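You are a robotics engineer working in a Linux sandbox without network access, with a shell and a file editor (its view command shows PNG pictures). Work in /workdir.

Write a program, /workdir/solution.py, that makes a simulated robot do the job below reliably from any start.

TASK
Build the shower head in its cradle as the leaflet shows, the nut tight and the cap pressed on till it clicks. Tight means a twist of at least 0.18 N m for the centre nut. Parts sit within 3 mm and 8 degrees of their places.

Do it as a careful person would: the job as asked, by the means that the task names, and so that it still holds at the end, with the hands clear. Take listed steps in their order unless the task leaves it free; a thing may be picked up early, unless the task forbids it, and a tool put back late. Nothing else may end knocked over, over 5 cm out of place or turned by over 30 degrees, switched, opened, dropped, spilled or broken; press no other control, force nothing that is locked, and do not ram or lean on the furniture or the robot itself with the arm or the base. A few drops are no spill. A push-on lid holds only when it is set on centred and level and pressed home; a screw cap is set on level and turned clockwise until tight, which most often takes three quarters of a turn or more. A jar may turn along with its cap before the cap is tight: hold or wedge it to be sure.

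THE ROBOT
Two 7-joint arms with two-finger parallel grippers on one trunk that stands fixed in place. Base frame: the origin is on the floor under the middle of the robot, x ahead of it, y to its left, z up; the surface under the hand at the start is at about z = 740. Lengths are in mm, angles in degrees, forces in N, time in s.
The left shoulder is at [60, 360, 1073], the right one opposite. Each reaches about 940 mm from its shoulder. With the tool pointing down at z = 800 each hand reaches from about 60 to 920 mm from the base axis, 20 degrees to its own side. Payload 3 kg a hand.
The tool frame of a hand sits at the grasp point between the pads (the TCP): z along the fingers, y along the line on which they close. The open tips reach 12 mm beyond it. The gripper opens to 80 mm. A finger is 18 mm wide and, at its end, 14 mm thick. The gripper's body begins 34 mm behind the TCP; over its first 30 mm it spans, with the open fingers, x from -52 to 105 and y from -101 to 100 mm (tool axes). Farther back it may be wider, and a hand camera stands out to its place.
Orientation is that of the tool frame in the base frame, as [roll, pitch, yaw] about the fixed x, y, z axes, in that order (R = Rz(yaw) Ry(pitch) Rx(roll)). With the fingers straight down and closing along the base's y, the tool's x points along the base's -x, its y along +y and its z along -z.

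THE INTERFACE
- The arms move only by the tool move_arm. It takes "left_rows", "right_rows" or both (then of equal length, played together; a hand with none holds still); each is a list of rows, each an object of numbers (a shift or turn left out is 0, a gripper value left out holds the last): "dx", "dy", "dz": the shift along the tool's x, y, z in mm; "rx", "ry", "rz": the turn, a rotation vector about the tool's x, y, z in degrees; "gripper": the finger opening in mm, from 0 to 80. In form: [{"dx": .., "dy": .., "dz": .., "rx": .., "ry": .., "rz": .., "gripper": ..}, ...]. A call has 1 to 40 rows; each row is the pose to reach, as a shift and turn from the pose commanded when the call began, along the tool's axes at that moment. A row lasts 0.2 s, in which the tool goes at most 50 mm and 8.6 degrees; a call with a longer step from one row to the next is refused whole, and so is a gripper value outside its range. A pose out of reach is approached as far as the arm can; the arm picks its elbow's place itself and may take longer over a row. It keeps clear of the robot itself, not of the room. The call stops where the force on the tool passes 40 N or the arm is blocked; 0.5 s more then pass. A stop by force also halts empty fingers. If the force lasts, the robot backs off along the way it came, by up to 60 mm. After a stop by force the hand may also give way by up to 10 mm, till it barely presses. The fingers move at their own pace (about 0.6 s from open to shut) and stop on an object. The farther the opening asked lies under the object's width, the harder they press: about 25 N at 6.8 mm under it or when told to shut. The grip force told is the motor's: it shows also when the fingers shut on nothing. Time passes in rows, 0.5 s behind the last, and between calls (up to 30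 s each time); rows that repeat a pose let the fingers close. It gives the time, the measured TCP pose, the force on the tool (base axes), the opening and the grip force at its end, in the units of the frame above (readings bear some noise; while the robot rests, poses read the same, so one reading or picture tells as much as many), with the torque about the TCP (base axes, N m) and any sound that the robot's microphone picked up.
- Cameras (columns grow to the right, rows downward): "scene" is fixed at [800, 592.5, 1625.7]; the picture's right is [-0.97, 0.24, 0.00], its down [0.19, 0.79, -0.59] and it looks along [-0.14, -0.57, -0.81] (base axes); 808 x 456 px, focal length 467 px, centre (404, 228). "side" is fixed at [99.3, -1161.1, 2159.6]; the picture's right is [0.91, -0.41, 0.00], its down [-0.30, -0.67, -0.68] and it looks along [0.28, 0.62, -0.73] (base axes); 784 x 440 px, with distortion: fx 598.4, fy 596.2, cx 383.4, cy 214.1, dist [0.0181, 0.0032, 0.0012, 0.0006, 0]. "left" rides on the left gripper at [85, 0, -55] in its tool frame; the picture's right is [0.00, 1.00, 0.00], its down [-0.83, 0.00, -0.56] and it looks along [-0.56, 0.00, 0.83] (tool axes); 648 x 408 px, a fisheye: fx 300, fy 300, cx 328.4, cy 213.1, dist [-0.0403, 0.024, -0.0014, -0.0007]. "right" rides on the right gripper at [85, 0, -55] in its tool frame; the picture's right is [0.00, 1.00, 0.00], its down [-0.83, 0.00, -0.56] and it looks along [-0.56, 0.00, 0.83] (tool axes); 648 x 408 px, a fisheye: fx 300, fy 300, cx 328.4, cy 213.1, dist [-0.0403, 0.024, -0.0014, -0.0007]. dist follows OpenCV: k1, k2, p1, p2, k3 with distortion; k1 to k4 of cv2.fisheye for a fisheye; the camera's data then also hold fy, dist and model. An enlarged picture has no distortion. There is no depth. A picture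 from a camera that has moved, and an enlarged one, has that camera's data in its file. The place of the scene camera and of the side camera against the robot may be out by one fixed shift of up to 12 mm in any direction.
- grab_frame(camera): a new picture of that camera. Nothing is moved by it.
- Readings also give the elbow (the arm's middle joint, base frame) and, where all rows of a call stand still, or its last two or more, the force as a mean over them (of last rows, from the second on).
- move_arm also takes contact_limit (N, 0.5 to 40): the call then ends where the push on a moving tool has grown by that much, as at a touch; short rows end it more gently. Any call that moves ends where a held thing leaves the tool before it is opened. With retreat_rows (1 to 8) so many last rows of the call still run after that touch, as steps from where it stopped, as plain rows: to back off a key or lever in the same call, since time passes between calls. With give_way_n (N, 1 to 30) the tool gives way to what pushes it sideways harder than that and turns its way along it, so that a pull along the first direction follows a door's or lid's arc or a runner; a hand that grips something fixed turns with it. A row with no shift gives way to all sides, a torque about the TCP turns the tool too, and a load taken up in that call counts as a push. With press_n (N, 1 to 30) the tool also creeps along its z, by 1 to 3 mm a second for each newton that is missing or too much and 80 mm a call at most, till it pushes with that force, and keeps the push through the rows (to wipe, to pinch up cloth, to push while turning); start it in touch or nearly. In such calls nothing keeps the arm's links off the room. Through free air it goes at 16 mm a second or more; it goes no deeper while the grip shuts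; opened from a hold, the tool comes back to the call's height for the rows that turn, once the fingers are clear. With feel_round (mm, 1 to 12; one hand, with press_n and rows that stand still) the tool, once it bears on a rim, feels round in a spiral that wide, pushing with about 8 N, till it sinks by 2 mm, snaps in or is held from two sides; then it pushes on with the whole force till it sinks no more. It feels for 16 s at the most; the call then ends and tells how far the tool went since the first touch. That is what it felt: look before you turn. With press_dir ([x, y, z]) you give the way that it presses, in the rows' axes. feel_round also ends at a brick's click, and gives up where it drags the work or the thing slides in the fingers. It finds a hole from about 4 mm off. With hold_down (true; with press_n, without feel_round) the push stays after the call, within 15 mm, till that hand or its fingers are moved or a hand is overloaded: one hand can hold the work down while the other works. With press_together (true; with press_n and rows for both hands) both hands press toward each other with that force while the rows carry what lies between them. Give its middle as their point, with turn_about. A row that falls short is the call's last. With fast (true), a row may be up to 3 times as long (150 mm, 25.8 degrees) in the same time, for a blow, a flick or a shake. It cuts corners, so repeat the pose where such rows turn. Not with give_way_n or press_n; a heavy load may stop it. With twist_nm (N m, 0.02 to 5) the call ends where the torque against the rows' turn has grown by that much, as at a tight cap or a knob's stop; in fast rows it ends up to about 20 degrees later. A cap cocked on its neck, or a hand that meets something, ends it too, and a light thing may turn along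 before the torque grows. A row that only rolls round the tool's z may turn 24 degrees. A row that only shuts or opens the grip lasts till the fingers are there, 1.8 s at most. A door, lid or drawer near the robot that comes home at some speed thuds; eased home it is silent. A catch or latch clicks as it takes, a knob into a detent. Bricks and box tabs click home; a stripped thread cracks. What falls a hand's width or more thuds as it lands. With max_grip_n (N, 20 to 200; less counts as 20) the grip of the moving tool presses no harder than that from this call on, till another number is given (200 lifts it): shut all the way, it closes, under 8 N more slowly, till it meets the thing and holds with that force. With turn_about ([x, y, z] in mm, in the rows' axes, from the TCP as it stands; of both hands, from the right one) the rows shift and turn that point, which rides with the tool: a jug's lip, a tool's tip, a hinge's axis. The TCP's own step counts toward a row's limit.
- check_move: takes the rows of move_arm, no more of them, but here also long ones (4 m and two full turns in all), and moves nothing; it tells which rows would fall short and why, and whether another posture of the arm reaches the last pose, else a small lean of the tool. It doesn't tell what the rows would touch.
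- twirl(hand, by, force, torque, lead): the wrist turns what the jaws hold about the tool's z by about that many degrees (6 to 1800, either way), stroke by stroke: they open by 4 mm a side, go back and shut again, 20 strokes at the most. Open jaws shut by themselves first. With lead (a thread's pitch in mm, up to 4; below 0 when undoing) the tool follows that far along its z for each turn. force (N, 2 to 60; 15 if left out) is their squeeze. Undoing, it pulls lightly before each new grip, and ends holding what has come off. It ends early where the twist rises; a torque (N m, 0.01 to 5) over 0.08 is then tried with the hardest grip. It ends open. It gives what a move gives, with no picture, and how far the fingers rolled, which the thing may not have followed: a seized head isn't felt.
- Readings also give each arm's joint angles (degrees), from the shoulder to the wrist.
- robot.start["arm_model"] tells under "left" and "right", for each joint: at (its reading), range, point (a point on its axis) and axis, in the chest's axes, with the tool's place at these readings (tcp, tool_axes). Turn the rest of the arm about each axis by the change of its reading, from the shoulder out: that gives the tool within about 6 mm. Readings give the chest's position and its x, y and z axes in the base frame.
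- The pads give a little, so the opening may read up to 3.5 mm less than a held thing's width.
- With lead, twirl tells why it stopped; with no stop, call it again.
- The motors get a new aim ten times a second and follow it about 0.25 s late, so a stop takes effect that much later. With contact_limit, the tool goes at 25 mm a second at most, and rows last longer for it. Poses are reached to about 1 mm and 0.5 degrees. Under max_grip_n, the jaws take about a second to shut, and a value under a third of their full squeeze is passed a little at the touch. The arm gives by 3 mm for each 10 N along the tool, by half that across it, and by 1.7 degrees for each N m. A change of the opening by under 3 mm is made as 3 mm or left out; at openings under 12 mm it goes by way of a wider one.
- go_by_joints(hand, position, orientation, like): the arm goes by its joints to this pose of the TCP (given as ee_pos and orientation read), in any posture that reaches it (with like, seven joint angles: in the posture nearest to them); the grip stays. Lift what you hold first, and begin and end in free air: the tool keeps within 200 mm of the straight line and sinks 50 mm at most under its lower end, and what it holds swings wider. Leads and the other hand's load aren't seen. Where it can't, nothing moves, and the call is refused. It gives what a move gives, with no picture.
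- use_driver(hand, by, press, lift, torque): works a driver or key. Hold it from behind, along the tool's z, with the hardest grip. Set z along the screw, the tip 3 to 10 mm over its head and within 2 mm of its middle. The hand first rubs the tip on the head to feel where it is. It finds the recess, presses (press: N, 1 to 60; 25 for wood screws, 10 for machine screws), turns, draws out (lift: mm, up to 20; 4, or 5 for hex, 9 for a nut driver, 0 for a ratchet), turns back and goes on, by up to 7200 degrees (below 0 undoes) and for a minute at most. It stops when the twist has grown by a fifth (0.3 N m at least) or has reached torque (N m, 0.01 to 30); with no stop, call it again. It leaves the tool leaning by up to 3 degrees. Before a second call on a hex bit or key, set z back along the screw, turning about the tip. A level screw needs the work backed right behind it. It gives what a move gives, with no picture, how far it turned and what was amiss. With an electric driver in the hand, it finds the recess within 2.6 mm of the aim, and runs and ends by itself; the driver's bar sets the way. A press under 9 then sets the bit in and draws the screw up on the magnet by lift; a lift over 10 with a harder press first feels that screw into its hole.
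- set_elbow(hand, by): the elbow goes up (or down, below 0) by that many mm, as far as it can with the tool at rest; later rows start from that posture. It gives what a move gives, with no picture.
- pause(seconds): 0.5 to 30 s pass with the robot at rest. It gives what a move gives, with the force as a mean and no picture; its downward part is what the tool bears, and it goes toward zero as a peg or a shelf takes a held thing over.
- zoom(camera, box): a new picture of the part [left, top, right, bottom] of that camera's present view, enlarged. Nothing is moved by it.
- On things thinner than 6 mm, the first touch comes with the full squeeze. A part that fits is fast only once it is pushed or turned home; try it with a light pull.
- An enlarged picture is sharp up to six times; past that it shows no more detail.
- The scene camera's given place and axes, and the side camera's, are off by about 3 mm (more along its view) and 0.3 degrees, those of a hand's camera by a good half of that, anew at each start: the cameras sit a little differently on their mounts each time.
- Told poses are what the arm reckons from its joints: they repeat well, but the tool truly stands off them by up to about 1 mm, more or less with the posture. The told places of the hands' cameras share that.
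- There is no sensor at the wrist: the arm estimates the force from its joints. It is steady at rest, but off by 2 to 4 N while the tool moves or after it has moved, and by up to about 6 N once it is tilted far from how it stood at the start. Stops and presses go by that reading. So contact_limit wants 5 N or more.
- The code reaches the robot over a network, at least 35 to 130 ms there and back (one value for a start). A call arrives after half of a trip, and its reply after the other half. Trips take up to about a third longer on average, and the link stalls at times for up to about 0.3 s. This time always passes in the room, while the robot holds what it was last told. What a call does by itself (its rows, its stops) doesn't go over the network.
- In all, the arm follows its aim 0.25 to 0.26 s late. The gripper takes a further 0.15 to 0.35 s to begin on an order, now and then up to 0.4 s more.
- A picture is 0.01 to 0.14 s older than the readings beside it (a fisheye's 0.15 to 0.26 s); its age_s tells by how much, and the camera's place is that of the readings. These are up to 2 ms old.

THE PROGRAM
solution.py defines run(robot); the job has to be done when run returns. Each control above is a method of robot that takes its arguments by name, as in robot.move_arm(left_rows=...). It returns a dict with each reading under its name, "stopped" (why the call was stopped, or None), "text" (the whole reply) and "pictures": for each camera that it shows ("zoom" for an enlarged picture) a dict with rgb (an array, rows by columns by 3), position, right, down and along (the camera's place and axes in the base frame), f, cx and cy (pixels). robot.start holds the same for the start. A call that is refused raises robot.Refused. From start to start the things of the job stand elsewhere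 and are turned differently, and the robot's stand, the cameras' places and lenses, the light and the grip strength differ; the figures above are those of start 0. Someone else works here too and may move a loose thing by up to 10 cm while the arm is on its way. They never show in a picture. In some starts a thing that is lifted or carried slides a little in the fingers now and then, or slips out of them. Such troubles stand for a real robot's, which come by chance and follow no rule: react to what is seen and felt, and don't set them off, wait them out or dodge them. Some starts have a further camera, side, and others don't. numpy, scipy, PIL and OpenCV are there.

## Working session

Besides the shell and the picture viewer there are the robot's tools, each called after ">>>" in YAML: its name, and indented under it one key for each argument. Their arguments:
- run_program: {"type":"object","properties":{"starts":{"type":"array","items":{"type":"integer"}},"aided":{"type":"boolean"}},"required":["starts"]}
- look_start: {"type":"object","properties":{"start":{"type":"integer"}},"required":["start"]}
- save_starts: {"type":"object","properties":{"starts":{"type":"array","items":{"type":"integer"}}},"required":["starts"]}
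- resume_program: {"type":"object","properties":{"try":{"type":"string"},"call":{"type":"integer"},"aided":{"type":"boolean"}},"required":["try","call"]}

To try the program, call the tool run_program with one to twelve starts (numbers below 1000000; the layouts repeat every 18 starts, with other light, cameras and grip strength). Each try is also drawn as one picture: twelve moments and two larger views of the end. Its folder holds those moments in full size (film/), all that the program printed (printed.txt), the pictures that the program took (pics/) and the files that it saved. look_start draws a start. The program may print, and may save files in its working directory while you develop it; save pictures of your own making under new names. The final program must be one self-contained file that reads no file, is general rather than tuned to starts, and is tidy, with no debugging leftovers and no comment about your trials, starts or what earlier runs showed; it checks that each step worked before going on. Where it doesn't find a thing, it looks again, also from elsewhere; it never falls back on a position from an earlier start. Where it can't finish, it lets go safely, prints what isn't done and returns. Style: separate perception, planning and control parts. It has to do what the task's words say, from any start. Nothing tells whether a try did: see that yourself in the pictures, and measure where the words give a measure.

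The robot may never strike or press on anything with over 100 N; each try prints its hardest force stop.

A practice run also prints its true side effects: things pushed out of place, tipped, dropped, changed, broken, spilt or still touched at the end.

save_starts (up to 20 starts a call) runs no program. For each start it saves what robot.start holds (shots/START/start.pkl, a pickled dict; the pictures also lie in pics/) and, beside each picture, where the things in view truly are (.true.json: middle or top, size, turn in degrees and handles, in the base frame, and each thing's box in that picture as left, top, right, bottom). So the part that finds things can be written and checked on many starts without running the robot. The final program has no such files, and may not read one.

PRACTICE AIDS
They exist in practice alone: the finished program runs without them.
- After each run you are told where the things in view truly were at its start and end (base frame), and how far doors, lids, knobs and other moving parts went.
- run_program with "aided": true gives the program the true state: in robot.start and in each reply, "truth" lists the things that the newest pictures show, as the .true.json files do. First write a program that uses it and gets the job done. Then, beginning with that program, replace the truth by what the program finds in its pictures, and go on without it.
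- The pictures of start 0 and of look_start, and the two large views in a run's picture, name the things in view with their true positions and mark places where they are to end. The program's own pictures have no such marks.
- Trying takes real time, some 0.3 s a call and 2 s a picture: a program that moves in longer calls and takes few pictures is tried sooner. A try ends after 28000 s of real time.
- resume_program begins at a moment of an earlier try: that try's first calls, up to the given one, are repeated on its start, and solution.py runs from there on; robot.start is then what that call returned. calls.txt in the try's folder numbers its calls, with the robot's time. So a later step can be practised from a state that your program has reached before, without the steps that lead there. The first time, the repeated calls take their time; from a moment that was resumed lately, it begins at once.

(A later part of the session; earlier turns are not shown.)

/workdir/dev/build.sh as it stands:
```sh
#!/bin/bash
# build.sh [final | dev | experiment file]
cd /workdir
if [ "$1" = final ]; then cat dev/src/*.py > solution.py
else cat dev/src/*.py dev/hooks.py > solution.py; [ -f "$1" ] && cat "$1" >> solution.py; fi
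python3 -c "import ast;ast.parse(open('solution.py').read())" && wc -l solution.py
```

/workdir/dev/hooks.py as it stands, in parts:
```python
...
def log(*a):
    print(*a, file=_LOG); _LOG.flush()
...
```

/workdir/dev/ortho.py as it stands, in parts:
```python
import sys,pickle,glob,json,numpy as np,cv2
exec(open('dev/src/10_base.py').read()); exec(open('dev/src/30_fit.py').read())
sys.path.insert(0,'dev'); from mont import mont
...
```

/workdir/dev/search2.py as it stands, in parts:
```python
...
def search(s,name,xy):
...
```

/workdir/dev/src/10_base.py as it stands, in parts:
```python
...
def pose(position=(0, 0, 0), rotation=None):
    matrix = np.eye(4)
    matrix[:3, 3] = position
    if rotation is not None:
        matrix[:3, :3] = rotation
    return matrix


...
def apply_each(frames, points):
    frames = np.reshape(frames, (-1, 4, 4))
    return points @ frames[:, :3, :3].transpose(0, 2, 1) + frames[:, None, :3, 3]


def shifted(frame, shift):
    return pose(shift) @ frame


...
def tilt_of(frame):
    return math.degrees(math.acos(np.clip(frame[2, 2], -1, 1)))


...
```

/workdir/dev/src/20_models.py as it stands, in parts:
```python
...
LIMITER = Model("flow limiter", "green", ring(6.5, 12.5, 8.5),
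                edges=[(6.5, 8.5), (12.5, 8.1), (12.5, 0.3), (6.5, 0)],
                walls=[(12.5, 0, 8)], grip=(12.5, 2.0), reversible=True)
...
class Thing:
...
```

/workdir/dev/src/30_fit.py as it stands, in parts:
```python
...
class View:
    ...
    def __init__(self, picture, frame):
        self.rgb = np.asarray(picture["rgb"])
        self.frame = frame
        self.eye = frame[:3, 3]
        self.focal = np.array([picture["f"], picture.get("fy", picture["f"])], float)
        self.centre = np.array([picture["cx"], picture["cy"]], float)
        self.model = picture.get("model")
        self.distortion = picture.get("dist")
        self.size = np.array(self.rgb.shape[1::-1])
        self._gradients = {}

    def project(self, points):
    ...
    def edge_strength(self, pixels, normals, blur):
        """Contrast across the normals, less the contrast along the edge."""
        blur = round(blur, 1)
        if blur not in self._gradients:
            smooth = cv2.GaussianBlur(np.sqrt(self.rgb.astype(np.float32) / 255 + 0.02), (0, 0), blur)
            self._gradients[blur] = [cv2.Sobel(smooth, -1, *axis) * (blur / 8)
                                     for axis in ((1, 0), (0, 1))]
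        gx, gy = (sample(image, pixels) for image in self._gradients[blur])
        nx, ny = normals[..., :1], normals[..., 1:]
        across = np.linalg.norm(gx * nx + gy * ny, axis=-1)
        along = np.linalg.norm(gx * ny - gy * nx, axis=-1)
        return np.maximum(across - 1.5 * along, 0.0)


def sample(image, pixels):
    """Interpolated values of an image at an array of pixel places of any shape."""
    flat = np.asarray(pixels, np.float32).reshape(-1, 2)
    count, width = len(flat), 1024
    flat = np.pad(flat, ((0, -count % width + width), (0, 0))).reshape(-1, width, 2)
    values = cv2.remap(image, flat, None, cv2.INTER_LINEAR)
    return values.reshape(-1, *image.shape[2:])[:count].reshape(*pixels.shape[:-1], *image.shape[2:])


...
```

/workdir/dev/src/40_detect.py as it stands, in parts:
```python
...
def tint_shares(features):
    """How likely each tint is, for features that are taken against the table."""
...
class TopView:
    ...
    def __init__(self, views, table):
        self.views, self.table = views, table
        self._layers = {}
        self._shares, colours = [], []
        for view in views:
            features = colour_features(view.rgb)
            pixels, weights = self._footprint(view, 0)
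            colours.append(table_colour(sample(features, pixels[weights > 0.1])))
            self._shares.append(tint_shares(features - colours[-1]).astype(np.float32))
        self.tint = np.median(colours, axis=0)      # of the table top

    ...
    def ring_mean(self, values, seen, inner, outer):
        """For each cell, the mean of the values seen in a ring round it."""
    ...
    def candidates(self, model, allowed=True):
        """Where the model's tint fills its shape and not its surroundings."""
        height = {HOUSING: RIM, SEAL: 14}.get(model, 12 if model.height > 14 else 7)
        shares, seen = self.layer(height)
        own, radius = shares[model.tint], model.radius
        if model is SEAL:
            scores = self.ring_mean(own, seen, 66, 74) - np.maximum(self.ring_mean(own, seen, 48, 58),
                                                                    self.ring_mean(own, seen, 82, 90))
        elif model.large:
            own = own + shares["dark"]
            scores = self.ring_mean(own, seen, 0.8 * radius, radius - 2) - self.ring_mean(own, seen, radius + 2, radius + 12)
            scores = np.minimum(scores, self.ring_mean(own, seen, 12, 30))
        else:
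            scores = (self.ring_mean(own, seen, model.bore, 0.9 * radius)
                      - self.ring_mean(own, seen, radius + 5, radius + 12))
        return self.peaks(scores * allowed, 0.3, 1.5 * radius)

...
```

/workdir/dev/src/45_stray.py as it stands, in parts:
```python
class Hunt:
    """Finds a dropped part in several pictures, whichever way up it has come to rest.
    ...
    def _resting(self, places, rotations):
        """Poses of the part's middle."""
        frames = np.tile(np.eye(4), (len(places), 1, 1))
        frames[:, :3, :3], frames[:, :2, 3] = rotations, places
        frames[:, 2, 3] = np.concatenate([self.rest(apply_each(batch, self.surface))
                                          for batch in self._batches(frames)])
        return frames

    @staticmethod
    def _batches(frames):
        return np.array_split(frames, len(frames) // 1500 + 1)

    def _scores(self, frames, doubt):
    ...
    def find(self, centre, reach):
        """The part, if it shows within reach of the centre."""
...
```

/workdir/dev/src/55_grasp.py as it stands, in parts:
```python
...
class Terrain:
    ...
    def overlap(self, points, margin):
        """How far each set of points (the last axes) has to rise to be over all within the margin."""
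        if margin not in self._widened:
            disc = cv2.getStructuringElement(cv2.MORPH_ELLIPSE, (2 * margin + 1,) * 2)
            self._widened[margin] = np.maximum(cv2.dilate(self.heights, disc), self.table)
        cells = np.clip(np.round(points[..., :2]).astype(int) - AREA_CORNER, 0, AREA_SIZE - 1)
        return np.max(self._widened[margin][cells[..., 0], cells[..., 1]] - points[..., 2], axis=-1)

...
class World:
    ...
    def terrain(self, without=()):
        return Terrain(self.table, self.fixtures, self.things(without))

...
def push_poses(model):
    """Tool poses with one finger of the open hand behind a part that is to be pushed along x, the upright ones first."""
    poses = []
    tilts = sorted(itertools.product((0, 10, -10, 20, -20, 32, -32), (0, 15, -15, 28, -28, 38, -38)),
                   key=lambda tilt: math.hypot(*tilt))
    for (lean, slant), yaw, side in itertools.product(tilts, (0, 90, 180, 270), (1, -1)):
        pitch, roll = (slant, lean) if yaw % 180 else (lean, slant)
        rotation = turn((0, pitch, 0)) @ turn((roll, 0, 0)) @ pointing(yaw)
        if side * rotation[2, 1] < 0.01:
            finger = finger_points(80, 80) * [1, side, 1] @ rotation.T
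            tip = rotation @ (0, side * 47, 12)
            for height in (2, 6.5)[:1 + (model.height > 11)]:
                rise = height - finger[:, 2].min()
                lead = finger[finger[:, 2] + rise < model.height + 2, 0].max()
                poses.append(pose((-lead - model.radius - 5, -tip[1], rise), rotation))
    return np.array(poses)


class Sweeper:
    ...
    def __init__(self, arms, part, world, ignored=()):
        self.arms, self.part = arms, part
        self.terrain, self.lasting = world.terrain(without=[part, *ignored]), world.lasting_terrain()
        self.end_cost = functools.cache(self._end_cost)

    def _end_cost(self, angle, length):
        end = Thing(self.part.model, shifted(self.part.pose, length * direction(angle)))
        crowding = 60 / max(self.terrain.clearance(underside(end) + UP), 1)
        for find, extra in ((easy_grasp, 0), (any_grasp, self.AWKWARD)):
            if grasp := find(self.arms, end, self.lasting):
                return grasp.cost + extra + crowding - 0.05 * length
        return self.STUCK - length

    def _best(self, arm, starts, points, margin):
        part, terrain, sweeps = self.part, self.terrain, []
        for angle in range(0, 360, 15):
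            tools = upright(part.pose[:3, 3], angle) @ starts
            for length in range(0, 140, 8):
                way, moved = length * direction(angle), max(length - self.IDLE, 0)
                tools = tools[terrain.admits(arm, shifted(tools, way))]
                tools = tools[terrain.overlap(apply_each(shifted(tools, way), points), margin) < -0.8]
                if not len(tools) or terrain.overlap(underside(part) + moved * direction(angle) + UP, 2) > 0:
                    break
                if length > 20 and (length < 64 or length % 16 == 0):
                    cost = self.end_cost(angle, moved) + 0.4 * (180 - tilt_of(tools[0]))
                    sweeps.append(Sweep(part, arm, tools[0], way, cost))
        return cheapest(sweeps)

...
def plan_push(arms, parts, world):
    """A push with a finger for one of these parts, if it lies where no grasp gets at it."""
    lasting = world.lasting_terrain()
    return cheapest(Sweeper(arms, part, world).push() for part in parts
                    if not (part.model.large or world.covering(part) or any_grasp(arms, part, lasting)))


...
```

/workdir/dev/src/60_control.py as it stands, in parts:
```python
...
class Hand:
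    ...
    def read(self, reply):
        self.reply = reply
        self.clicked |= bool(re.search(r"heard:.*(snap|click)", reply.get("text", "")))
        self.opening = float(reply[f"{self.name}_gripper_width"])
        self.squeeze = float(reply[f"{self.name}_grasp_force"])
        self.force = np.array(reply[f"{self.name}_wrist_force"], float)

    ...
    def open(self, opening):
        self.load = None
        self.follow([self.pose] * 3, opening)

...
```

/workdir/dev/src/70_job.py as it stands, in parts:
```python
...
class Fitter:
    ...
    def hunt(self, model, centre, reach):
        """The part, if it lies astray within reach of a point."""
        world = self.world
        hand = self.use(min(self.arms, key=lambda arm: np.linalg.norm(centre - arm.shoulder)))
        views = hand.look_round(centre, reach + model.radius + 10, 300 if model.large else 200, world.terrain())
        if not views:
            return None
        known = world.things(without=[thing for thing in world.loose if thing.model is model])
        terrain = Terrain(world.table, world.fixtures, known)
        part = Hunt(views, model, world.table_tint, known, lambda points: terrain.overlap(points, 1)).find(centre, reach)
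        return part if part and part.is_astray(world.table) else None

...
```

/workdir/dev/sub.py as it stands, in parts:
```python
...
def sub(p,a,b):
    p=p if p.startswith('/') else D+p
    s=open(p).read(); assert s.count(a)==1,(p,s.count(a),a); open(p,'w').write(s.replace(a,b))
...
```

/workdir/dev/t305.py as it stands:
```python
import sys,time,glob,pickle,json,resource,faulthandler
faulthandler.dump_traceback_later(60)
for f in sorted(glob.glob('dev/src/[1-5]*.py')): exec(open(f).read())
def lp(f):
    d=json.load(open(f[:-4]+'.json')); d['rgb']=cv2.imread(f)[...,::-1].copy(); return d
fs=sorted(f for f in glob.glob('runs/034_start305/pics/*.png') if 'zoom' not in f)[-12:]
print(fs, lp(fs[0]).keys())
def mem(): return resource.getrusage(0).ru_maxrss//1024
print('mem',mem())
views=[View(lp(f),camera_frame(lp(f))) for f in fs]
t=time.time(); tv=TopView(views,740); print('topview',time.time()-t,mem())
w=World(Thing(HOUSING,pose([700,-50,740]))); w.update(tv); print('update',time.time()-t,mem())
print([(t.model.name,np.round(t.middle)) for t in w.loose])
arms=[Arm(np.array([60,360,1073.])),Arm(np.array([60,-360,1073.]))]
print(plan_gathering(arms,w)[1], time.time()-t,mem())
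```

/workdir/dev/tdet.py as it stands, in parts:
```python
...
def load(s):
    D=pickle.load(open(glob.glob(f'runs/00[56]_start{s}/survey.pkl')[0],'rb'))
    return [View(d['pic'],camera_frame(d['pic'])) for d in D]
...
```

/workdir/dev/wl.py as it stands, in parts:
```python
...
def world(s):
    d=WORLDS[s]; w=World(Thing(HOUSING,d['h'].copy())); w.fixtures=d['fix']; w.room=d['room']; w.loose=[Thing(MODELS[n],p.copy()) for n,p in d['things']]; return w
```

```bash
cd /workdir; cp -r dev/src dev/old/src_034; PYTHONPATH=dev python3 - <<'E'
from sub import *
sub('30_fit.py','''        self.size = np.array(self.rgb.shape[1::-1])
        self._gradients = {}
''','''        self.size = np.array(self.rgb.shape[1::-1])
''')
sub('30_fit.py','''        blur = round(blur, 1)
        if blur not in self._gradients:
            smooth = cv2.GaussianBlur(np.sqrt(self.rgb.astype(np.float32) / 255 + 0.02), (0, 0), blur)
            self._gradients[blur] = [cv2.Sobel(smooth, -1, *axis) * (blur / 8)
                                     for axis in ((1, 0), (0, 1))]
        gx, gy = (sample(image, pixels) for image in self._gradients[blur])
''','''        gx, gy = (sample(image, pixels) for image in gradients(self, float(blur)))
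''')
sub('30_fit.py','''def sample(image, pixels):''','''@functools.lru_cache(maxsize=5)
def gradients(view, blur):
    smooth = cv2.GaussianBlur(np.sqrt(view.rgb.astype(np.float32) / 255 + 0.02), (0, 0), blur)
    return [cv2.Sobel(smooth, -1, *axis) * (blur / 8) for axis in ((1, 0), (0, 1))]


def sample(image, pixels):''')
sub('40_detect.py','tint_shares(features - colours[-1]).astype(np.float32)','tint_shares(features - colours[-1]).astype(np.float16)')
sub('40_detect.py','''            scores = self.ring_mean(own, seen, 0.8 * radius, radius - 2) - self.ring_mean(own, seen, radius + 2, radius + 12)
''','''            scores = (self.ring_mean(own, seen, 0.8 * radius, radius - 2)
                      - self.ring_mean(own, seen, radius + 2, radius + 12))
''')
sub('10_base.py','''def shifted(frame, shift):''','''def batches(frames, points):
    """The frames in lots that are small enough to hold the points of all at once."""
    return np.array_split(frames, len(frames) * len(points) // 150_000 + 1)


def shifted(frame, shift):''')
sub('45_stray.py','''                                          for batch in self._batches(frames)])
        return frames

    @staticmethod
    def _batches(frames):
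        return np.array_split(frames, len(frames) // 1500 + 1)
''','''                                          for batch in batches(frames, self.surface)])
        return frames
''')
sub('45_stray.py','for batch in self._batches(frames)])\n            best','for batch in batches(frames, self.edges)])\n            best')
sub('55_grasp.py','''        self.end_cost = functools.cache(self._end_cost)
''','''        self.end_costs = {}
''')
sub('55_grasp.py','''                tools = tools[terrain.overlap(apply_each(shifted(tools, way), points), margin) < -0.8]
''','''                tools = tools[np.concatenate([terrain.overlap(apply_each(batch, points), margin) < -0.8
                                              for batch in batches(shifted(tools, way), points)])]
''')
sub('55_grasp.py','''                    cost = self.end_cost(angle, moved) + 0.4 * (180 - tilt_of(tools[0]))
''','''                    if (angle, moved) not in self.end_costs:
                        self.end_costs[angle, moved] = self._end_cost(angle, moved)
                    cost = self.end_costs[angle, moved] + 0.4 * (180 - tilt_of(tools[0]))
''')
sub('55_grasp.py','''"""Tool poses with one finger of the open hand behind a part that is to be pushed along x, the upright ones first."""''','''"""Tool poses with one open finger behind a part that is to be pushed along x, the upright ones first."""''')
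sub('70_job.py','''        part = Hunt(views, model, world.table_tint, known, lambda points: terrain.overlap(points, 1)).find(centre, reach)
''','''        rest = functools.partial(terrain.overlap, margin=1)
        part = Hunt(views, model, world.table_tint, known, rest).find(centre, reach)
''')
E
cat >> dev/t305.py <<'E'
del tv, views
t=time.time(); p=Thing(LIMITER,pose([850,-24,740])); w.loose=[p]; print(plan_push(arms,[p],w) is not None, time.time()-t, mem())
E
python3 dev/t305.py
```

```text
['runs/034_start305/pics/095_left.png', 'runs/034_start305/pics/098_left.png', 'runs/034_start305/pics/100_left.png', 'runs/034_start305/pics/102_left.png', 'runs/034_start305/pics/104_left.png', 'runs/034_start305/pics/106_left.png', 'runs/034_start305/pics/110_right.png', 'runs/034_start305/pics/112_right.png', 'runs/034_start305/pics/114_right.png', 'runs/034_start305/pics/116_right.png', 'runs/034_start305/pics/118_right.png', 'runs/034_start305/pics/121_right.png'] dict_keys(['position', 'right', 'down', 'along', 'f', 'cx', 'cy', 'fy', 'dist', 'model', 'age_s', 'rgb'])
mem 104
topview 1.9731531143188477 237
update 6.439104795455933 325
[('spray face', array([ 868., -374.,  750.])), ('seal', array([633., 144., 749.])), ('pod carrier', array([522., 371., 749.])), ('strainer', array([ 602., -470.,  744.])), ('flow limiter', array([828., -24., 744.])), ('rain pod', array([ 678., -404.,  750.])), ('rain pod', array([ 558., -284.,  750.])), ('rain pod', array([ 616., -368.,  750.])), ('mist pod', array([ 726., -342.,  750.])), ('mist pod', array([ 614., -174.,  750.])), ('mist pod', array([ 524., -356.,  750.])), ('turbine', array([ 682., -230.,  745.])), ('centre nut', array([638., 290., 746.])), ('trim cap', array([738., 328., 748.]))]
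<bound method Sweeper.rake of <__main__.Sweeper object at 0x7f5bd0d141a0>> 19.844974279403687 463
False 0.31945228576660156 463
```

```bash
cd /workdir; for s in 300 302 307 303 306; do echo == $s; grep -B9 -A3 "TROUBLE in take" runs/034_start$s/log.txt | cut -c1-210 | sed 's/T\[[^]]*\]//; s/J\[[^]]*\]//'; done
```

```text
== 300
>> gather   [call 186]
>> choose rain pod60  [call 186]
<< choose grasp(rain pod@[ 660.   -158.    740.31] tilt 0.0 yaw 0.0 R yaw 60 lean 8 open 34 cost 8.7)
>> take grasp(rain pod@[ 660.   -158.    740.31] tilt 0.0 yaw 0.0 R yaw 60 lean 8 open 34 cost 8.7)   [call 186]
#187 t=371.1 L  n=15 g=  -> [401.0, 399.7, 1020.3] [-179.8, 0.2, 179.8] F[-0.1, 0.1, -2.8]  w=79.5 gf=0.1  
   TRUE #188 rain pod [570.0, -174.0, 750.0] yaw 142.0 tilt 0
#188 t=378.8 R  n=27 g=33.6  -> [656.9, -158.7, 821.6] [179.7, 8.1, -120.3] F[-1.1, -1.4, 1.1]  w=33.0 gf=0.0  
   fit66 #189 rain pod [ 660.38 -158.2   740.35] tilt 0.0 yaw 0.0 sup 0.04 n 187 (moved [ 0.38 -0.2   0.03])
   fit67 #189 rain pod [ 663.44 -161.43  740.35] tilt 0.0 yaw -0.0 sup 0.05 n 187 (moved [ 3.44 -3.43  0.04])
!! TROUBLE in take: the rain pod isn't where it was seen
>> clear_hands   [call 189]
>> let_go   [call 189]
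#190 t=381.6 R  n=6 g=  -> [657.6, -158.8, 899.8] [179.7, 8.1, -120.3] F[-0.4, -0.6, -3.4]  w=33.0 gf=0.1  
== 302
>> gather   [call 143]
>> choose rain pod60  [call 143]
<< choose grasp(rain pod@[ 652.  -276.   740.4] tilt 0.0 yaw 0.0 R yaw 54 lean -0 open 34 cost 2.2)
>> take grasp(rain pod@[ 652.  -276.   740.4] tilt 0.0 yaw 0.0 R yaw 54 lean -0 open 34 cost 2.2)   [call 143]
#144 t=242.9 L  n=12 g=  -> [399.9, 397.3, 1021.5] [-179.7, 0.1, -179.9] F[1.7, 0.4, -0.4]  w=79.8 gf=0.1  
   TRUE #145 rain pod [659.0, -192.0, 750.0] yaw 96.0 tilt 0
#145 t=248.9 R  n=24 g=33.6  -> [650.9, -275.6, 823.1] [179.6, -0.1, -126.2] F[-1.2, -1.0, 0.0]  w=33.8 gf=0.1  
   fit51 #146 rain pod [ 652.54 -276.28  740.4 ] tilt 0.0 yaw -0.0 sup 0.00 n 187 (moved [ 0.54 -0.28  0.  ])
   fit52 #146 rain pod [ 651.75 -276.72  740.38] tilt 0.0 yaw 0.0 sup 0.00 n 187 (moved [-0.25 -0.72 -0.01])
!! TROUBLE in take: the rain pod isn't where it was seen
>> clear_hands   [call 146]
>> let_go   [call 146]
#147 t=251.1 R  n=6 g=  -> [650.5, -276.4, 901.9] [179.6, -0.1, -126.2] F[-0.2, 0.5, 0.5]  w=33.8 gf=0.1  
== 307
>> choose rain pod60  [call 236]
<< choose grasp(rain pod@[ 558.   -448.    741.15] tilt 0.0 yaw 0.0 R yaw 36 lean -0 open 34 cost -2.1)
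>> take grasp(rain pod@[ 558.   -448.    741.15] tilt 0.0 yaw 0.0 R yaw 36 lean -0 open 34 cost -2.1)   [call 236]
#237 t=488.9 L  n=14 g=  -> [399.2, 399.1, 1023.4] [179.9, 0.0, 179.9] F[3.2, -1.9, -1.0]  w=80.0 gf=0.2  
#238 t=490.8 L go_by_joints n= g= {'position': [399.2, 399.1, 1023.4], 'orientation': [179.9, 0.0, 179.9], 'like': [0.0, -41.6, -0.0, 157.6, -0.0, 60.8, 0.0]} -> [399.8, 398.7, 1023.1] [179.7, 0.1, 179.7] F[0.7
   TRUE #239 rain pod [506.0, -441.0, 750.0] yaw -66.0 tilt 0
#239 t=496.0 R  n=19 g=33.6  -> [557.9, -447.5, 824.2] [-180.0, -0.4, -143.7] F[-3.6, 1.0, -1.7]  w=33.4 gf=0.0  
   fit88 #240 rain pod [ 558.08 -448.33  741.13] tilt 0.0 yaw 0.0 sup 0.00 n 188 (moved [ 0.08 -0.33 -0.02])
   fit89 #240 rain pod [ 561.46 -450.76  741.16] tilt 0.0 yaw -0.0 sup 0.00 n 186 (moved [ 3.46 -2.76  0.01])
!! TROUBLE in take: the rain pod isn't where it was seen
>> clear_hands   [call 240]
>> let_go   [call 240]
#241 t=498.9 R  n=6 g=  -> [557.5, -447.5, 900.9] [-180.0, -0.4, -143.8] F[-2.2, -0.4, -3.5]  w=33.4 gf=0.1  
== 303
<< choose grasp(spray face@[ 412.95 -405.16  741.36] tilt 0.5 yaw 0.2 R yaw 60 lean -0 open 48 cost -2.4)
>> take grasp(spray face@[ 412.95 -405.16  741.36] tilt 0.5 yaw 0.2 R yaw 60 lean -0 open 48 cost -2.4)   [call 433]
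#434 t=852.0 R  n=27 g=48.0  -> [412.9, -404.8, 859.5] [179.7, -0.4, -119.8] F[1.3, -2.3, 0.1]  w=47.9 gf=0.0  
   fit147 #435 spray face [ 414.01 -404.06  740.77] tilt 0.1 yaw 0.2 sup 0.94 n 526 (moved [ 1.06  1.1  -0.6 ])
   TRUE #436 spray face [474.0, -440.0, 750.0] yaw 151.0 tilt 0
#436 t=854.3 R  n=5 g=  -> [413.5, -403.9, 791.5] [179.9, 0.0, -119.8] F[0.5, -0.2, 0.6]  w=47.9 gf=0.0  
#437 t=857.1 R  n=10 g= {'contact_limit': 7.0} -> [413.9, -404.7, 764.0] [-179.7, 0.2, -119.8] F[-0.4, -2.2, 0.1]  w=47.9 gf=0.0  
#438 t=858.9 R  n=2 g=0.0 {'max_grip_n': 30.0} -> [413.8, -404.7, 764.0] [-179.7, 0.2, -119.8] F[-0.2, -2.2, 0.1]  w=0.0 gf=22.7  
#439 t=859.9 R  n=1 g=  -> [413.8, -404.7, 764.0] [-179.7, 0.2, -119.8] F[-0.1, -2.4, 0.1]  w=0.0 gf=22.7  
!! TROUBLE in take: the fingers didn't close on the spray face
>> clear_hands   [call 439]
>> let_go   [call 439]
#440 t=862.7 R  n=10 g=  -> [414.0, -404.1, 900.5] [-179.7, 0.2, -119.8] F[1.5, -0.8, 1.2]  w=0.0 gf=22.4  
== 306
>> take grasp(flow limiter@[ 534.   -280.    740.55] tilt 0.0 yaw 0.0 R yaw 54 lean -0 open 35 cost 1.0)   [call 86]
#87 t=150.6 R  n=22 g=35.0  -> [533.2, -280.1, 816.1] [-179.8, -0.2, -126.0] F[-0.6, 0.5, 0.0]  w=34.7 gf=0.0  
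   fit37 #88 flow limiter [ 534.6  -278.9   741.13] tilt 0.0 yaw 0.0 sup 0.92 n 150 (moved [0.6  1.1  0.58])
   TRUE #89 flow limiter [457.0, -302.0, 744.0] yaw 121.0 tilt 0
#89 t=152.2 R  n=3 g=  -> [534.9, -279.0, 782.1] [180.0, 0.3, -126.1] F[-0.5, 0.4, 0.5]  w=34.7 gf=0.2  
   TRUE #90 flow limiter [441.0, -307.0, 744.0] yaw 121.0 tilt 0
#90 t=154.7 R  n=9 g= {'contact_limit': 7.0} -> [535.0, -279.9, 756.0] [-179.8, -0.2, -126.1] F[0.8, 0.4, 0.1]  w=34.7 gf=0.1  
#91 t=156.9 R  n=2 g=0.0 {'max_grip_n': 30.0} -> [535.0, -279.9, 756.0] [-179.8, -0.1, -126.1] F[0.8, 0.5, 0.2]  w=0.0 gf=0.2  
#92 t=157.7 R  n=1 g=  -> [535.0, -279.9, 756.0] [-179.8, -0.1, -126.1] F[0.6, 0.3, 0.0]  w=0.0 gf=0.0  
!! TROUBLE in take: the fingers didn't close on the flow limiter
>> clear_hands   [call 92]
>> let_go   [call 92]
#93 t=160.4 R  n=10 g=  -> [535.5, -280.3, 900.6] [179.8, -0.2, -126.1] F[-0.6, -0.9, -0.8]  w=0.0 gf=0.0  
```

```bash
cd /workdir; cat > dev/nutstat.py <<'E'
import sys,re,glob,numpy as np
for d in sys.argv[1:]:
    L=open(d+'/log.txt').read().split('\n'); S=[]; cur=None
    for l in L:
        if l.startswith('>> short_stroke'): cur=[]
        elif l.startswith('<< short_stroke'): S.append((l.endswith('True'),cur)); cur=None
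        elif cur is not None and l.startswith('#'):
            m=re.search(r'T\[([^]]*)\] w=([\d.]+) gf=([\d.]+)',l); cur.append((float(m[1].split(',')[2]),float(m[2]),float(m[3])))
    sl=[c for s,c in S if s]; fr=[c for s,c in S if not s]
    heard=re.findall(r'heard: ([^|]*)',open(d+'/log.txt').read())
    if sl: print(d[5:],''.join('S' if s else '.' for s,c in S),'gf %.0f'%sl[0][1][2],'slip Tz mean %.2f max %.2f'%(np.mean([x[0] for c in sl for x in c[2:8]]),max(x[0] for c in sl for x in c)),'free mean %.2f'%np.mean([x[0] for c in fr[:-1] for x in c[2:8]]),[h[:30] for h in heard])
E
python3 dev/nutstat.py runs/034_start30[0-46-8] runs/027*
```

```text
034_start300 .....SSS gf 24 slip Tz mean 0.19 max 0.45 free mean 0.07 ['snap\n#581 t=1162.2 L  n=4 g=  ']
034_start301 ..SSS gf 29 slip Tz mean 0.16 max 0.39 free mean 0.01 ['snap ']
034_start302 .....SSS gf 28 slip Tz mean 0.29 max 0.52 free mean 0.04 ['snap ']
034_start303 S....SSS gf 31 slip Tz mean 0.16 max 0.56 free mean -0.00 ['snap\n#726 t=1441.0 L  n=4 g=  ']
034_start304 ......SSS gf 25 slip Tz mean 0.04 max 0.21 free mean -0.12 ['snap\n   TRUE #643 trim cap [70']
034_start306 ......SSS gf 29 slip Tz mean 0.20 max 0.41 free mean 0.04 ['snap ']
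034_start307 .....SSS gf 30 slip Tz mean 0.14 max 0.34 free mean 0.04 ['snap ']
034_start308 .....SSS gf 29 slip Tz mean 0.15 max 0.40 free mean -0.06 ['snap ']
027_start108 ......SSS gf 22 slip Tz mean 0.09 max 0.21 free mean -0.04 ['snap ']
027_start109 ....SSS gf 30 slip Tz mean 0.14 max 0.40 free mean -0.01 ['snap\n#726 t=1323.3 L  n=3 g=  ']
027_start110 ....SSS gf 29 slip Tz mean -0.06 max 0.33 free mean -0.21 ['snap\n   TRUE #540 trim cap [65']
027_start111 .....SSS gf 28 slip Tz mean 0.20 max 0.38 free mean -0.03 ['snap ']
027_start112 ....SSS gf 28 slip Tz mean 0.17 max 0.41 free mean 0.01 ['snap\n#515 t=906.2 R  n=4 g=  -']
027_start113 .....SSS gf 28 slip Tz mean 0.02 max 0.28 free mean -0.14 ['snap ']
027_start114 ......SSS gf 20 slip Tz mean 0.01 max 0.25 free mean -0.06 ['snap\n#549 t=978.5 L  n=3 g=  -']
027_start115 .....SSS gf 24 slip Tz mean 0.02 max 0.20 free mean -0.06 ['snap\n#503 t=889.4 L  n=4 g=  -']
027_start116 .....SSS gf 29 slip Tz mean 0.25 max 0.65 free mean 0.20 ['snap ']
```

```bash
cd /workdir; grep -h "max_grip_n': \(6\|2\|4\|5\)" runs/*/log.txt | cut -c1-200 | sed 's/F\[[^]]*\] T\[[^]]*\]//' | head -8; echo; for d in runs/034_start30[0-46-8] runs/027*; do echo $d $(grep -A1 "max_grip_n" $d/log.txt | grep " n=1 " | grep -o "^#[0-9]* t=[0-9.]* [LR]\|w=[0-9.]* gf=[0-9.]*" | sed 's/#[0-9]* t=[0-9.]* //; s/w=[0-9.]* gf=//' | tr '\n' ' ' | cut -c1-250); done; grep -l twirl runs/*/log.txt runs/*/printed.txt 2>/dev/null | head
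```

```text
#37 t=58.7 R  n=2 g=0.0 {'max_grip_n': 20} -> [441.9, -160.9, 755.7] [-180.0, -0.1, -155.1]  w=32.9 gf=19.1 
#62 t=88.5 R  n=2 g=0.0 {'max_grip_n': 20} -> [534.4, -280.2, 754.6] [179.6, -0.3, -166.2]  w=23.6 gf=19.7 
#88 t=121.8 L  n=2 g=0.0 {'max_grip_n': 20} -> [561.2, 128.6, 765.0] [179.7, 0.0, 160.1]  w=6.2 gf=23.3 
#113 t=149.2 L  n=2 g=0.0 {'max_grip_n': 20} -> [769.6, 181.6, 771.2] [179.8, -0.1, 166.7]  w=22.9 gf=19.6 
#139 t=180.4 R  n=2 g=0.0 {'max_grip_n': 20} -> [632.4, -141.6, 763.5] [180.0, 0.1, -131.0]  w=22.6 gf=19.6 
#164 t=206.8 R  n=2 g=0.0 {'max_grip_n': 20} -> [528.0, -52.2, 764.6] [179.9, 7.9, -154.8]  w=22.3 gf=19.3 
#189 t=233.0 R  n=2 g=0.0 {'max_grip_n': 20} -> [534.0, -180.4, 764.1] [179.6, 0.3, -156.4]  w=22.3 gf=19.2 
#214 t=259.9 R  n=2 g=0.0 {'max_grip_n': 20} -> [695.1, -151.6, 763.8] [179.9, -0.1, -104.7]  w=22.3 gf=19.4 

runs/034_start300 R 24.2 L 24.1 L 23.9 R 23.8 R 24.2 R 23.9 R 23.9 R 24.0 R 24.3 R 23.8 R 24.1 R 23.9 L 24.4 L 24.1 L 23.7 L 24.0 L 23.8 L 23.7 L 24.4 L 24.6 L 23.9 L 23.5 L 24.0 L 23.9 L 23.8 L 24.1 L 23.7 L 24.2 L 23.4
runs/034_start301 L 29.0 L 29.2 L 29.2 L 29.1 R 29.3 R 29.1 R 28.9 R 29.4 L 29.8 R 29.2 R 28.6 R 29.2 L 29.3 L 29.3 L 28.7 L 28.6 L 29.3 L 28.8 L 28.8 L 29.3 L 29.1 L 29.3 L 29.1 L 28.7 L 29.1 L 28.6
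runs/034_start302 L 25.5 L 26.8 L 26.1 L 29.0 R 28.3 R 28.5 L 25.6 R 27.5 R 27.9 R 25.4 R 28.2 R 26.0 L 29.3 L 28.7 L 28.5 L 28.6 L 29.0 L 28.8 L 28.6 L 28.4 L 27.8 L 28.6 L 29.0 L 27.1 L 28.1 L 27.3 L 28.9 L 26.1
runs/034_start303 R 31.3 R 31.1 R 31.3 R 30.9 R 30.7 R 31.6 L 31.0 R 31.1 R 30.8 R 30.8 R 30.8 R 31.1 R 30.7 R 30.7 R 22.7 R 31.4 R 30.8 R 31.0 R 30.8 R 31.0 R 31.1 R 31.0 R 31.3 R 30.8 R 30.8 R 30.8 R 30.8 R 30.9 R 30.9 R 31.0 R 30.6 R 31.4 R 31.4 L 31.2
runs/034_start304 L 25.2 L 26.9 L 25.1 R 24.8 L 27.2 L 25.2 L 24.8 R 27.1 R 24.2 R 26.7 R 24.8 R 24.4 L 24.8 R 27.0 R 24.4 L 24.9 L 26.9 L 27.0 L 24.2 L 28.1 L 27.4 L 24.4 L 24.9 L 28.5 L 28.1 L 27.5 L 27.4 L 27.6 L 27.9 L 24.7 L 27.7 L 24.3 L 24.6
runs/034_start306 R 28.2 R 0.0 R 28.1 L 26.4 L 25.8 R 27.8 R 27.8 R 28.8 R 26.6 R 25.3 R 27.7 R 25.8 R 25.7 L 28.7 L 27.5 L 28.6 L 27.0 L 28.7 L 27.0 L 28.0 L 29.0 L 28.4 L 28.6 L 28.8 L 28.8 L 29.2 L 28.9 L 28.6 L 28.8 L 28.7 L 26.6
runs/034_start307 L 27.1 L 27.2 L 28.5 L 29.5 L 27.0 L 29.8 R 28.7 R 28.8 L 28.7 R 27.9 R 29.6 R 28.0 R 27.2 R 29.7 L 28.0 L 29.4 L 29.6 L 30.7 L 28.9 L 29.7 L 26.3 L 28.9 L 28.9 L 28.5 L 27.8 L 30.2 L 29.4 L 29.7 L 29.2 L 28.6 L 28.9
runs/034_start308 L 29.1 R 29.4 L 37.0 L 30.1 R 28.7 R 29.3 L 28.7 R 29.4 R 29.6 L 28.9 R 30.1 R 29.9 L 29.1 L 29.7 L 29.2 L 30.4 L 29.7 L 29.7 L 30.1 L 29.4 L 29.8 L 29.6 L 29.6 L 29.9 L 30.5 L 29.1 L 30.5 L 28.5 L 29.9
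runs/027_start108 R 22.1 R 22.0 L 22.4 L 21.8 R 22.2 R 22.3 R 21.7 R 22.1 R 22.4 R 22.1 R 22.1 R 21.7 L 22.1 L 21.9 L 22.3 L 22.3 L 22.0 L 22.4 L 21.6 L 21.9 L 22.4 L 21.8 L 22.3 L 21.6 L 21.2 L 21.5 L 21.9 L 22.4 L 21.9 L 21.7
runs/027_start109 L 29.7 L 21.0 L 23.2 L 30.1 L 29.9 L 29.7 L 30.1 L 29.9 R 30.0 R 30.0 L 30.1 R 29.7 R 29.8 R 30.1 R 29.8 R 30.0 L 30.3 L 29.9 L 29.6 L 30.2 L 30.1 L 29.5 L 29.7 L 29.9 L 30.4 L 29.7 L 30.0 L 29.8 L 29.7 L 30.2 L 30.2 L 30.2
runs/027_start110 L 26.5 R 28.4 L 26.7 L 27.0 R 29.6 R 29.2 L 28.5 R 29.3 R 27.9 L 28.3 R 28.0 R 26.4 L 26.0 L 26.3 L 29.7 L 28.9 L 27.7 L 27.2 L 29.2 L 29.0 L 29.7 L 29.1 L 27.9 L 28.8 L 29.4 L 28.6 L 29.7 L 28.8 L 27.9
runs/027_start111 R 27.9 R 28.1 R 27.2 L 33.6 L 27.9 R 27.8 R 26.8 R 27.3 R 27.5 R 27.8 R 27.6 R 27.9 R 27.5 L 27.3 L 27.5 L 28.0 L 27.4 L 27.8 L 27.9 L 27.8 L 27.3 L 27.7 L 28.0 L 27.8 L 27.7 L 28.0 L 27.8 L 26.9 L 28.1 L 27.5
runs/027_start112 R 28.3 R 27.6 L 35.7 L 28.0 R 27.7 R 28.3 R 27.8 R 27.9 R 27.8 R 27.2 R 0.0 R 27.2 R 28.1 L 28.4 L 27.3 L 28.2 L 28.1 L 27.4 L 28.3 L 28.1 L 27.9 L 27.5 L 27.5 L 28.1 L 28.3 L 28.0 L 27.8 L 27.7 R 28.0
runs/027_start113 R 28.0 R 27.8 L 27.6 L 27.8 R 28.6 R 28.3 R 28.3 R 28.1 R 28.1 R 27.5 L 28.2 L 28.1 L 27.9 L 27.5 L 28.2 L 27.7 L 28.0 L 28.0 L 27.7 L 28.1 L 28.1 L 27.8 L 28.1 L 28.1 L 27.8 L 27.8 L 28.0
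runs/027_start114 R 20.6 R 20.1 R 20.2 R 20.3 L 20.1 R 19.1 R 19.6 R 20.1 R 20.4 R 19.6 R 20.2 R 20.3 R 19.8 L 20.4 L 20.0 L 19.9 L 19.7 L 19.8 L 20.9 L 20.1 L 20.7 L 19.9 L 19.2 L 20.6 L 19.5 L 20.2 L 19.8 L 19.8 L 19.7 L 19.9 L 19.5
runs/027_start115 R 23.2 R 24.0 L 23.8 L 24.8 R 24.1 R 23.8 R 24.1 R 24.1 R 24.1 R 23.5 R 23.9 R 24.4 L 23.8 L 24.0 L 23.3 L 24.0 L 23.8 L 24.0 L 23.6 L 23.6 L 23.6 L 23.6 L 24.1 L 23.3 L 23.6 L 23.9 L 24.3 L 24.0 L 23.6
runs/027_start116 R 29.2 R 29.4 L 28.6 L 28.9 R 28.7 R 22.4 R 28.2 R 29.1 R 28.7 L 29.2 L 28.8 R 28.6 R 29.3 L 29.5 L 29.2 L 28.9 L 29.1 L 28.7 L 28.4 L 29.0 L 29.3 L 29.2 L 28.8 L 29.1 L 29.3 L 29.1 L 29.0 L 28.7 L 29.0 L 28.6 L 28.5
runs/011_start0/log.txt
runs/012_start0/log.txt
runs/013_start0/log.txt
```

```bash
cd /workdir; grep -h -A4 "max_grip_n': 60" runs/03*/log.txt | cut -c1-220 | head -20; grep -h "max_grip_n': \(200\|100\|45\|50\|40\)" -A1 runs/01*/log.txt | cut -c1-220 | head; grep -h twirl runs/01[123]*/log.txt | cut -c1-700 | head -8; python3 - <<'E'
import pickle
d=pickle.load(open('/workdir/shots/18/start.pkl','rb')); print(d.keys()); print(d['text'][:1500])
E
```

```text
#133 t=2538.4 L  n=2 g=0.0 {'max_grip_n': 60.0} -> [699.9, -100.7, 837.7] [-179.8, -0.2, 98.4] F[1.2, 0.9, -0.2] T[-0.13, 0.19, 0.15] w=37.2 gf=43.9 J[28,65,15,52,-15,65,-40] 
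#134 t=2539.2 L  n=1 g=  -> [699.9, -100.7, 837.7] [-179.8, -0.2, 98.4] F[1.2, 0.9, -0.2] T[-0.13, 0.24, 0.11] w=37.2 gf=43.9 J[28,65,15,52,-15,65,-40] 
   TRUE #135 white strainer [700.0, -101.0, 793.0] yaw -38.0 tilt 0
   TRUE #135 flow limiter [700.0, -101.0, 802.0] yaw -19.0 tilt 0
   TRUE #135 rubber seal [700.0, -101.0, 804.0] yaw 6.0 tilt 0
--
#142 t=2553.3 L  n=2 g=0.0 {'max_grip_n': 60.0} -> [699.6, -100.8, 837.7] [180.0, 0.0, 109.3] F[0.7, -0.4, 2.2] T[0.0, 0.09, 0.12] w=37.2 gf=43.7 J[29,64,14,52,-14,64,-30] 
#143 t=2554.1 L  n=1 g=  -> [699.6, -100.8, 837.7] [180.0, 0.0, 109.3] F[0.8, -0.5, 2.3] T[0.0, 0.06, 0.12] w=37.2 gf=43.3 J[29,64,14,53,-14,64,-30] 
   TRUE #144 rubber seal [699.0, -101.0, 804.0] yaw 14.0 tilt 0
   TRUE #144 rain pod [653.0, -99.0, 821.0] yaw -106.0 tilt 0
#144 t=2555.2 L  n=3 g=  -> [699.1, -100.9, 837.7] [180.0, 0.0, 118.3] F[0.0, 0.1, 1.6] T[-0.07, 0.16, -0.09] w=37.2 gf=44.0 J[29,64,12,53,-12,64,-22] 
#86 t=127.7 L  n=2 g=0.0 {'max_grip_n': 40} -> [586.3, 265.5, 760.6] [-180.0, -0.2, 179.7] F[-0.1, -0.8, 1.9] T[-0.02, 0.03, 0.31] w=6.5 gf=25.1 
#87 t=128.7 L  n=2 g=  -> [586.3, 265.5, 760.6] [-180.0, -0.2, 179.7] F[-0.3, -0.9, 1.7] T[0.01, -0.03, 0.29] w=6.5 gf=24.3 
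--
#311 t=361.6 L  n=2 g=0.0 {'max_grip_n': 40} -> [480.3, 68.6, 754.8] [-179.8, -0.1, 141.0] F[0.5, -1.1, 2.2] T[0.16, -0.1, 0.22] w=29.1 gf=25.0 
#312 t=362.5 L  n=2 g=  -> [480.3, 68.6, 754.8] [-179.8, -0.1, 141.0] F[0.6, -1.0, 2.2] T[0.16, -0.11, 0.22] w=29.1 gf=24.6 
--
#3 t=479.7 L  n=3 g=0 {'max_grip_n': 200} -> [648.9, 0.4, 853.9] [-179.7, 0.3, -70.8] F[1.5, -1.2, 2.1] T[-0.05, 0.07, 0.03] w=29.1 gf=25.0 
#4 t=480.9 L  n=3 g=  -> [648.9, 0.4, 853.9] [-179.7, 0.3, -72.6] F[0.3, -0.4, 2.2] T[-0.05, -0.09, -0.09] w=29.1 gf=24.9 
--
#4 t=540.9 L  n=3 g=0 {'max_grip_n': 200} -> [649.9, -0.5, 853.6] [-179.3, -0.1, -35.7] F[2.8, 0.1, -0.4] T[-0.06, 0.28, -0.03] w=28.2 gf=26.0 
#324 t=414.6 L twirl n= g= {'by': 720, 'force': 20, 'torque': 0.25, 'lead': 1.0} -> [649.4, -0.0, 856.3] [179.9, 0.1, -30.1] F[2.9, 0.5, 2.4] T[-0.09, 0.14, -0.05] w=45.3 gf=0.1 fingers rolled: 720.0 | strokes: 5
#1 t=477.5 L twirl n= g= {'by': 1080, 'force': 20, 'torque': 0.25, 'lead': 1.5} -> [648.9, 0.4, 853.9] [-179.7, 0.3, -70.8] F[1.6, -0.6, 2.3] T[-0.02, 0.07, 0.05] w=45.3 gf=0.0 fingers rolled: 940.0 | strokes: 6
#1 t=537.8 L twirl n= g= {'by': 720, 'force': 20, 'torque': 0.25, 'lead': 1.5} -> [649.3, -0.3, 853.5] [-179.3, 0.5, -95.3] F[0.2, 0.6, 2.8] T[-0.07, 0.02, 0.01] w=45.3 gf=0.1 fingers rolled: 600.0 | strokes: 6
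dict_keys(['stopped', 'text', 't', 'left_ee_pos', 'left_orientation', 'left_wrist_force', 'left_wrist_torque', 'left_gripper_width', 'left_grasp_force', 'left_joint angles', 'left_elbow', 'right_ee_pos', 'right_orientation', 'right_wrist_force', 'right_wrist_torque', 'right_gripper_width', 'right_grasp_force', 'right_joint angles', 'right_elbow', 'chest position', 'chest axes', 'pictures', 'arm_model'])
t: 0.0
left_ee_pos: [617.8, 246.2, 1097.0]
left_orientation: [180.0, 0.0, -179.9]
left_wrist_force: [0.0, 0.0, 0.0]
left_wrist_torque: [0.0, 0.0, 0.0]
left_gripper_width: 80.0
left_grasp_force: 0.1
left_joint angles: [7.3, 2.7, 4.3, 111.3, -0.2, 66.0, 11.7]
left_elbow: [155.0, 342.1, 1384.9]
right_ee_pos: [602.5, -241.1, 1079.2]
right_orientation: [-180.0, 0.0, 180.0]
right_wrist_force: [0.0, 0.0, 0.0]
right_wrist_torque: [0.0, 0.0, 0.0]
right_gripper_width: 80.0
right_grasp_force: 0.1
right_joint angles: [7.7, 1.0, 4.7, 116.2, -0.1, 62.9, 12.4]
right_elbow: [145.9, -342.1, 1387.8]
chest position: [0.0, -0.0, 1073.1]
chest axes: [[1.0, 0.0004, 0.0], [-0.0004, 1.0, 0.0], [0.0, 0.0, 1.0]]
```

```bash
cd /workdir; grep -n -A3 "<< short_stroke True" runs/027_start114/log.txt | tail -5 | cut -c1-200; grep -B3 "<< short_stroke True" runs/027_start114/log.txt | tail -4 | cut -c1-220; ls runs/027_start114 | head -20
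cat > dev/e11.py <<'E'

def experiment(robot):
    out = []
    def mv(rz, g=None, **o):
        n = max(1, math.ceil(abs(rz) / 8))
        rows = [dict(rz=rz * (i + 1) / n, **({} if g is None else {'gripper': g})) for i in range(n)]
        rows += [rows[-1]] * 2
        return robot.move_arm(left_rows=rows, **o)
    for rep in range(12):
        mv(-44 if rep else -48, 40)
        grip = rep % 3 != 2
        if grip: mv(0, 0, max_grip_n=30); mv(0)
        for k in range(22):
            r = mv(2)
            out.append((rep, grip, k, r['left_orientation'][2], r['left_wrist_torque'][2], r['left_gripper_width'], r['left_grasp_force']))
        mv(0, 40)
    _pk.dump(out, open('tq.pkl', 'wb'))
E
dev/build.sh dev/e11.py
```

```text
--
1112:<< short_stroke True
1113-#521 t=927.4 R  n=2 g=  -> [624.9, -170.2, 843.6] [-180.0, 58.2, -110.0] F[0.1, 0.3, 0.0] T[0.04, 0.09, 0.02] w=0.0 gf=13.7 J[47,36,-40,124,109,66,-142] 
1114-#522 t=930.1 R  n=7 g=  -> [591.6, -264.3, 960.0] [179.9, 58.2, -110.0] F[-0.7, 1.0, -0.5] T[-0.02, -0.02, 0.0] w=0.0 gf=14.3 J[49,13,-53,134,87,64,-135] 
1115-#523 t=933.5 R  n=14 g=  -> [399.8, -400.0, 1022.0] [-179.5, 0.0, 179.8] F[-0.2, -0.2, 0.2] T[0.05, -0.06, 0.09] w=0.0 gf=14.1 J[-10,-34,4,159,2,55,-8] 
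#518 t=923.7 L  n=3 g=  -> [650.1, -101.1, 849.3] [179.9, 0.3, 54.3] F[2.2, -0.5, 0.4] T[-0.06, 0.16, 0.11] w=28.7 gf=19.6 J[16,57,33,72,-31,60,-74] 
#519 t=924.9 L  n=3 g=  -> [649.9, -101.4, 849.4] [-179.7, 0.2, 45.8] F[2.0, -1.0, 0.8] T[-0.05, 0.01, -0.19] w=29.2 gf=19.7 J[15,57,34,72,-32,61,-82] 
#520 t=926.4 L  n=3 g=40.0  -> [649.6, -101.2, 849.6] [-179.8, 0.2, 45.8] F[0.5, -0.1, 0.9] T[0.03, 0.06, -0.16] w=40.1 gf=0.1 J[15,57,34,72,-32,61,-82] 
<< short_stroke True
calls.txt
film
film.png
fits
log.txt
pics
printed.txt
solution.py
survey0.png
survey1.png
2320 solution.py
```

>>> resume_program:
  try: "027_start114"
  call: 520
  aided: true

```text
start 114: the program ran to its end; ended at 1302 s after 304 calls; force stops 0; side effects: hk face is still touched; picture: runs/035_start114/film.png
truly, at the start (base frame, mm): white strainer middle [819.0, -72.0, 744.0], turned -149.0 degrees; flow limiter middle [774.0, -150.0, 744.0], turned -10.0 degrees; rubber seal middle [585.0, 95.0, 753.0], turned -90.0 degrees; pod carrier middle [765.0, 95.0, 757.0], turned -90.0 degrees; rain pod middle [476.0, -309.0, 750.0], turned 81.0 degrees; mist pod middle [545.0, -401.0, 750.0], turned 159.0 degrees; rain pod middle [636.0, -336.0, 750.0], turned 56.0 degrees; mist pod middle [560.0, -532.0, 750.0], turned -45.0 degrees; rain pod middle [602.0, -253.0, 750.0], turned -75.0 degrees; mist pod middle [552.0, -269.0, 750.0], turned 10.0 degrees; pulse turbine middle [932.0, -351.0, 745.0], turned -95.0 degrees; spray face middle [749.0, -473.0, 750.0], turned -92.0 degrees; centre nut middle [516.0, 267.0, 746.0], turned 46.0 degrees; trim cap middle [679.0, 249.0, 748.0], turned -114.0 degrees; shower housing middle [650.0, -100.0, 796.0], turned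 -90.0 degrees
truly, at the end (base frame, mm): white strainer middle [649.0, -102.0, 793.0], turned -51.0 degrees; flow limiter middle [650.0, -101.0, 802.0], turned 81.0 degrees; rubber seal middle [650.0, -102.0, 804.0], turned -145.0 degrees; pod carrier middle [650.0, -102.0, 814.0], turned -92.0 degrees; rain pod middle [673.0, -63.0, 821.0], turned 97.0 degrees; mist pod middle [628.0, -61.0, 821.0], turned -174.0 degrees; rain pod middle [604.0, -100.0, 821.0], turned 74.0 degrees; mist pod middle [695.0, -103.0, 821.0], turned -3.0 degrees; rain pod middle [671.0, -142.0, 821.0], turned -66.0 degrees; mist pod middle [625.0, -141.0, 821.0], turned 20.0 degrees; pulse turbine middle [649.0, -102.0, 816.0], turned -73.0 degrees; spray face middle [649.0, -101.0, 825.0], turned -92.0 degrees; centre nut middle [650.0, -101.0, 841.0], turned 131.0 degrees; trim cap middle [679.0, 249.0, 748.0], turned -114.0 degrees; shower housing middle [650.0, -101.0, 796.0], turned -92.0 degrees; leaflet middle [984.0, -76.0, 873.0], turned -93.0 degrees
```

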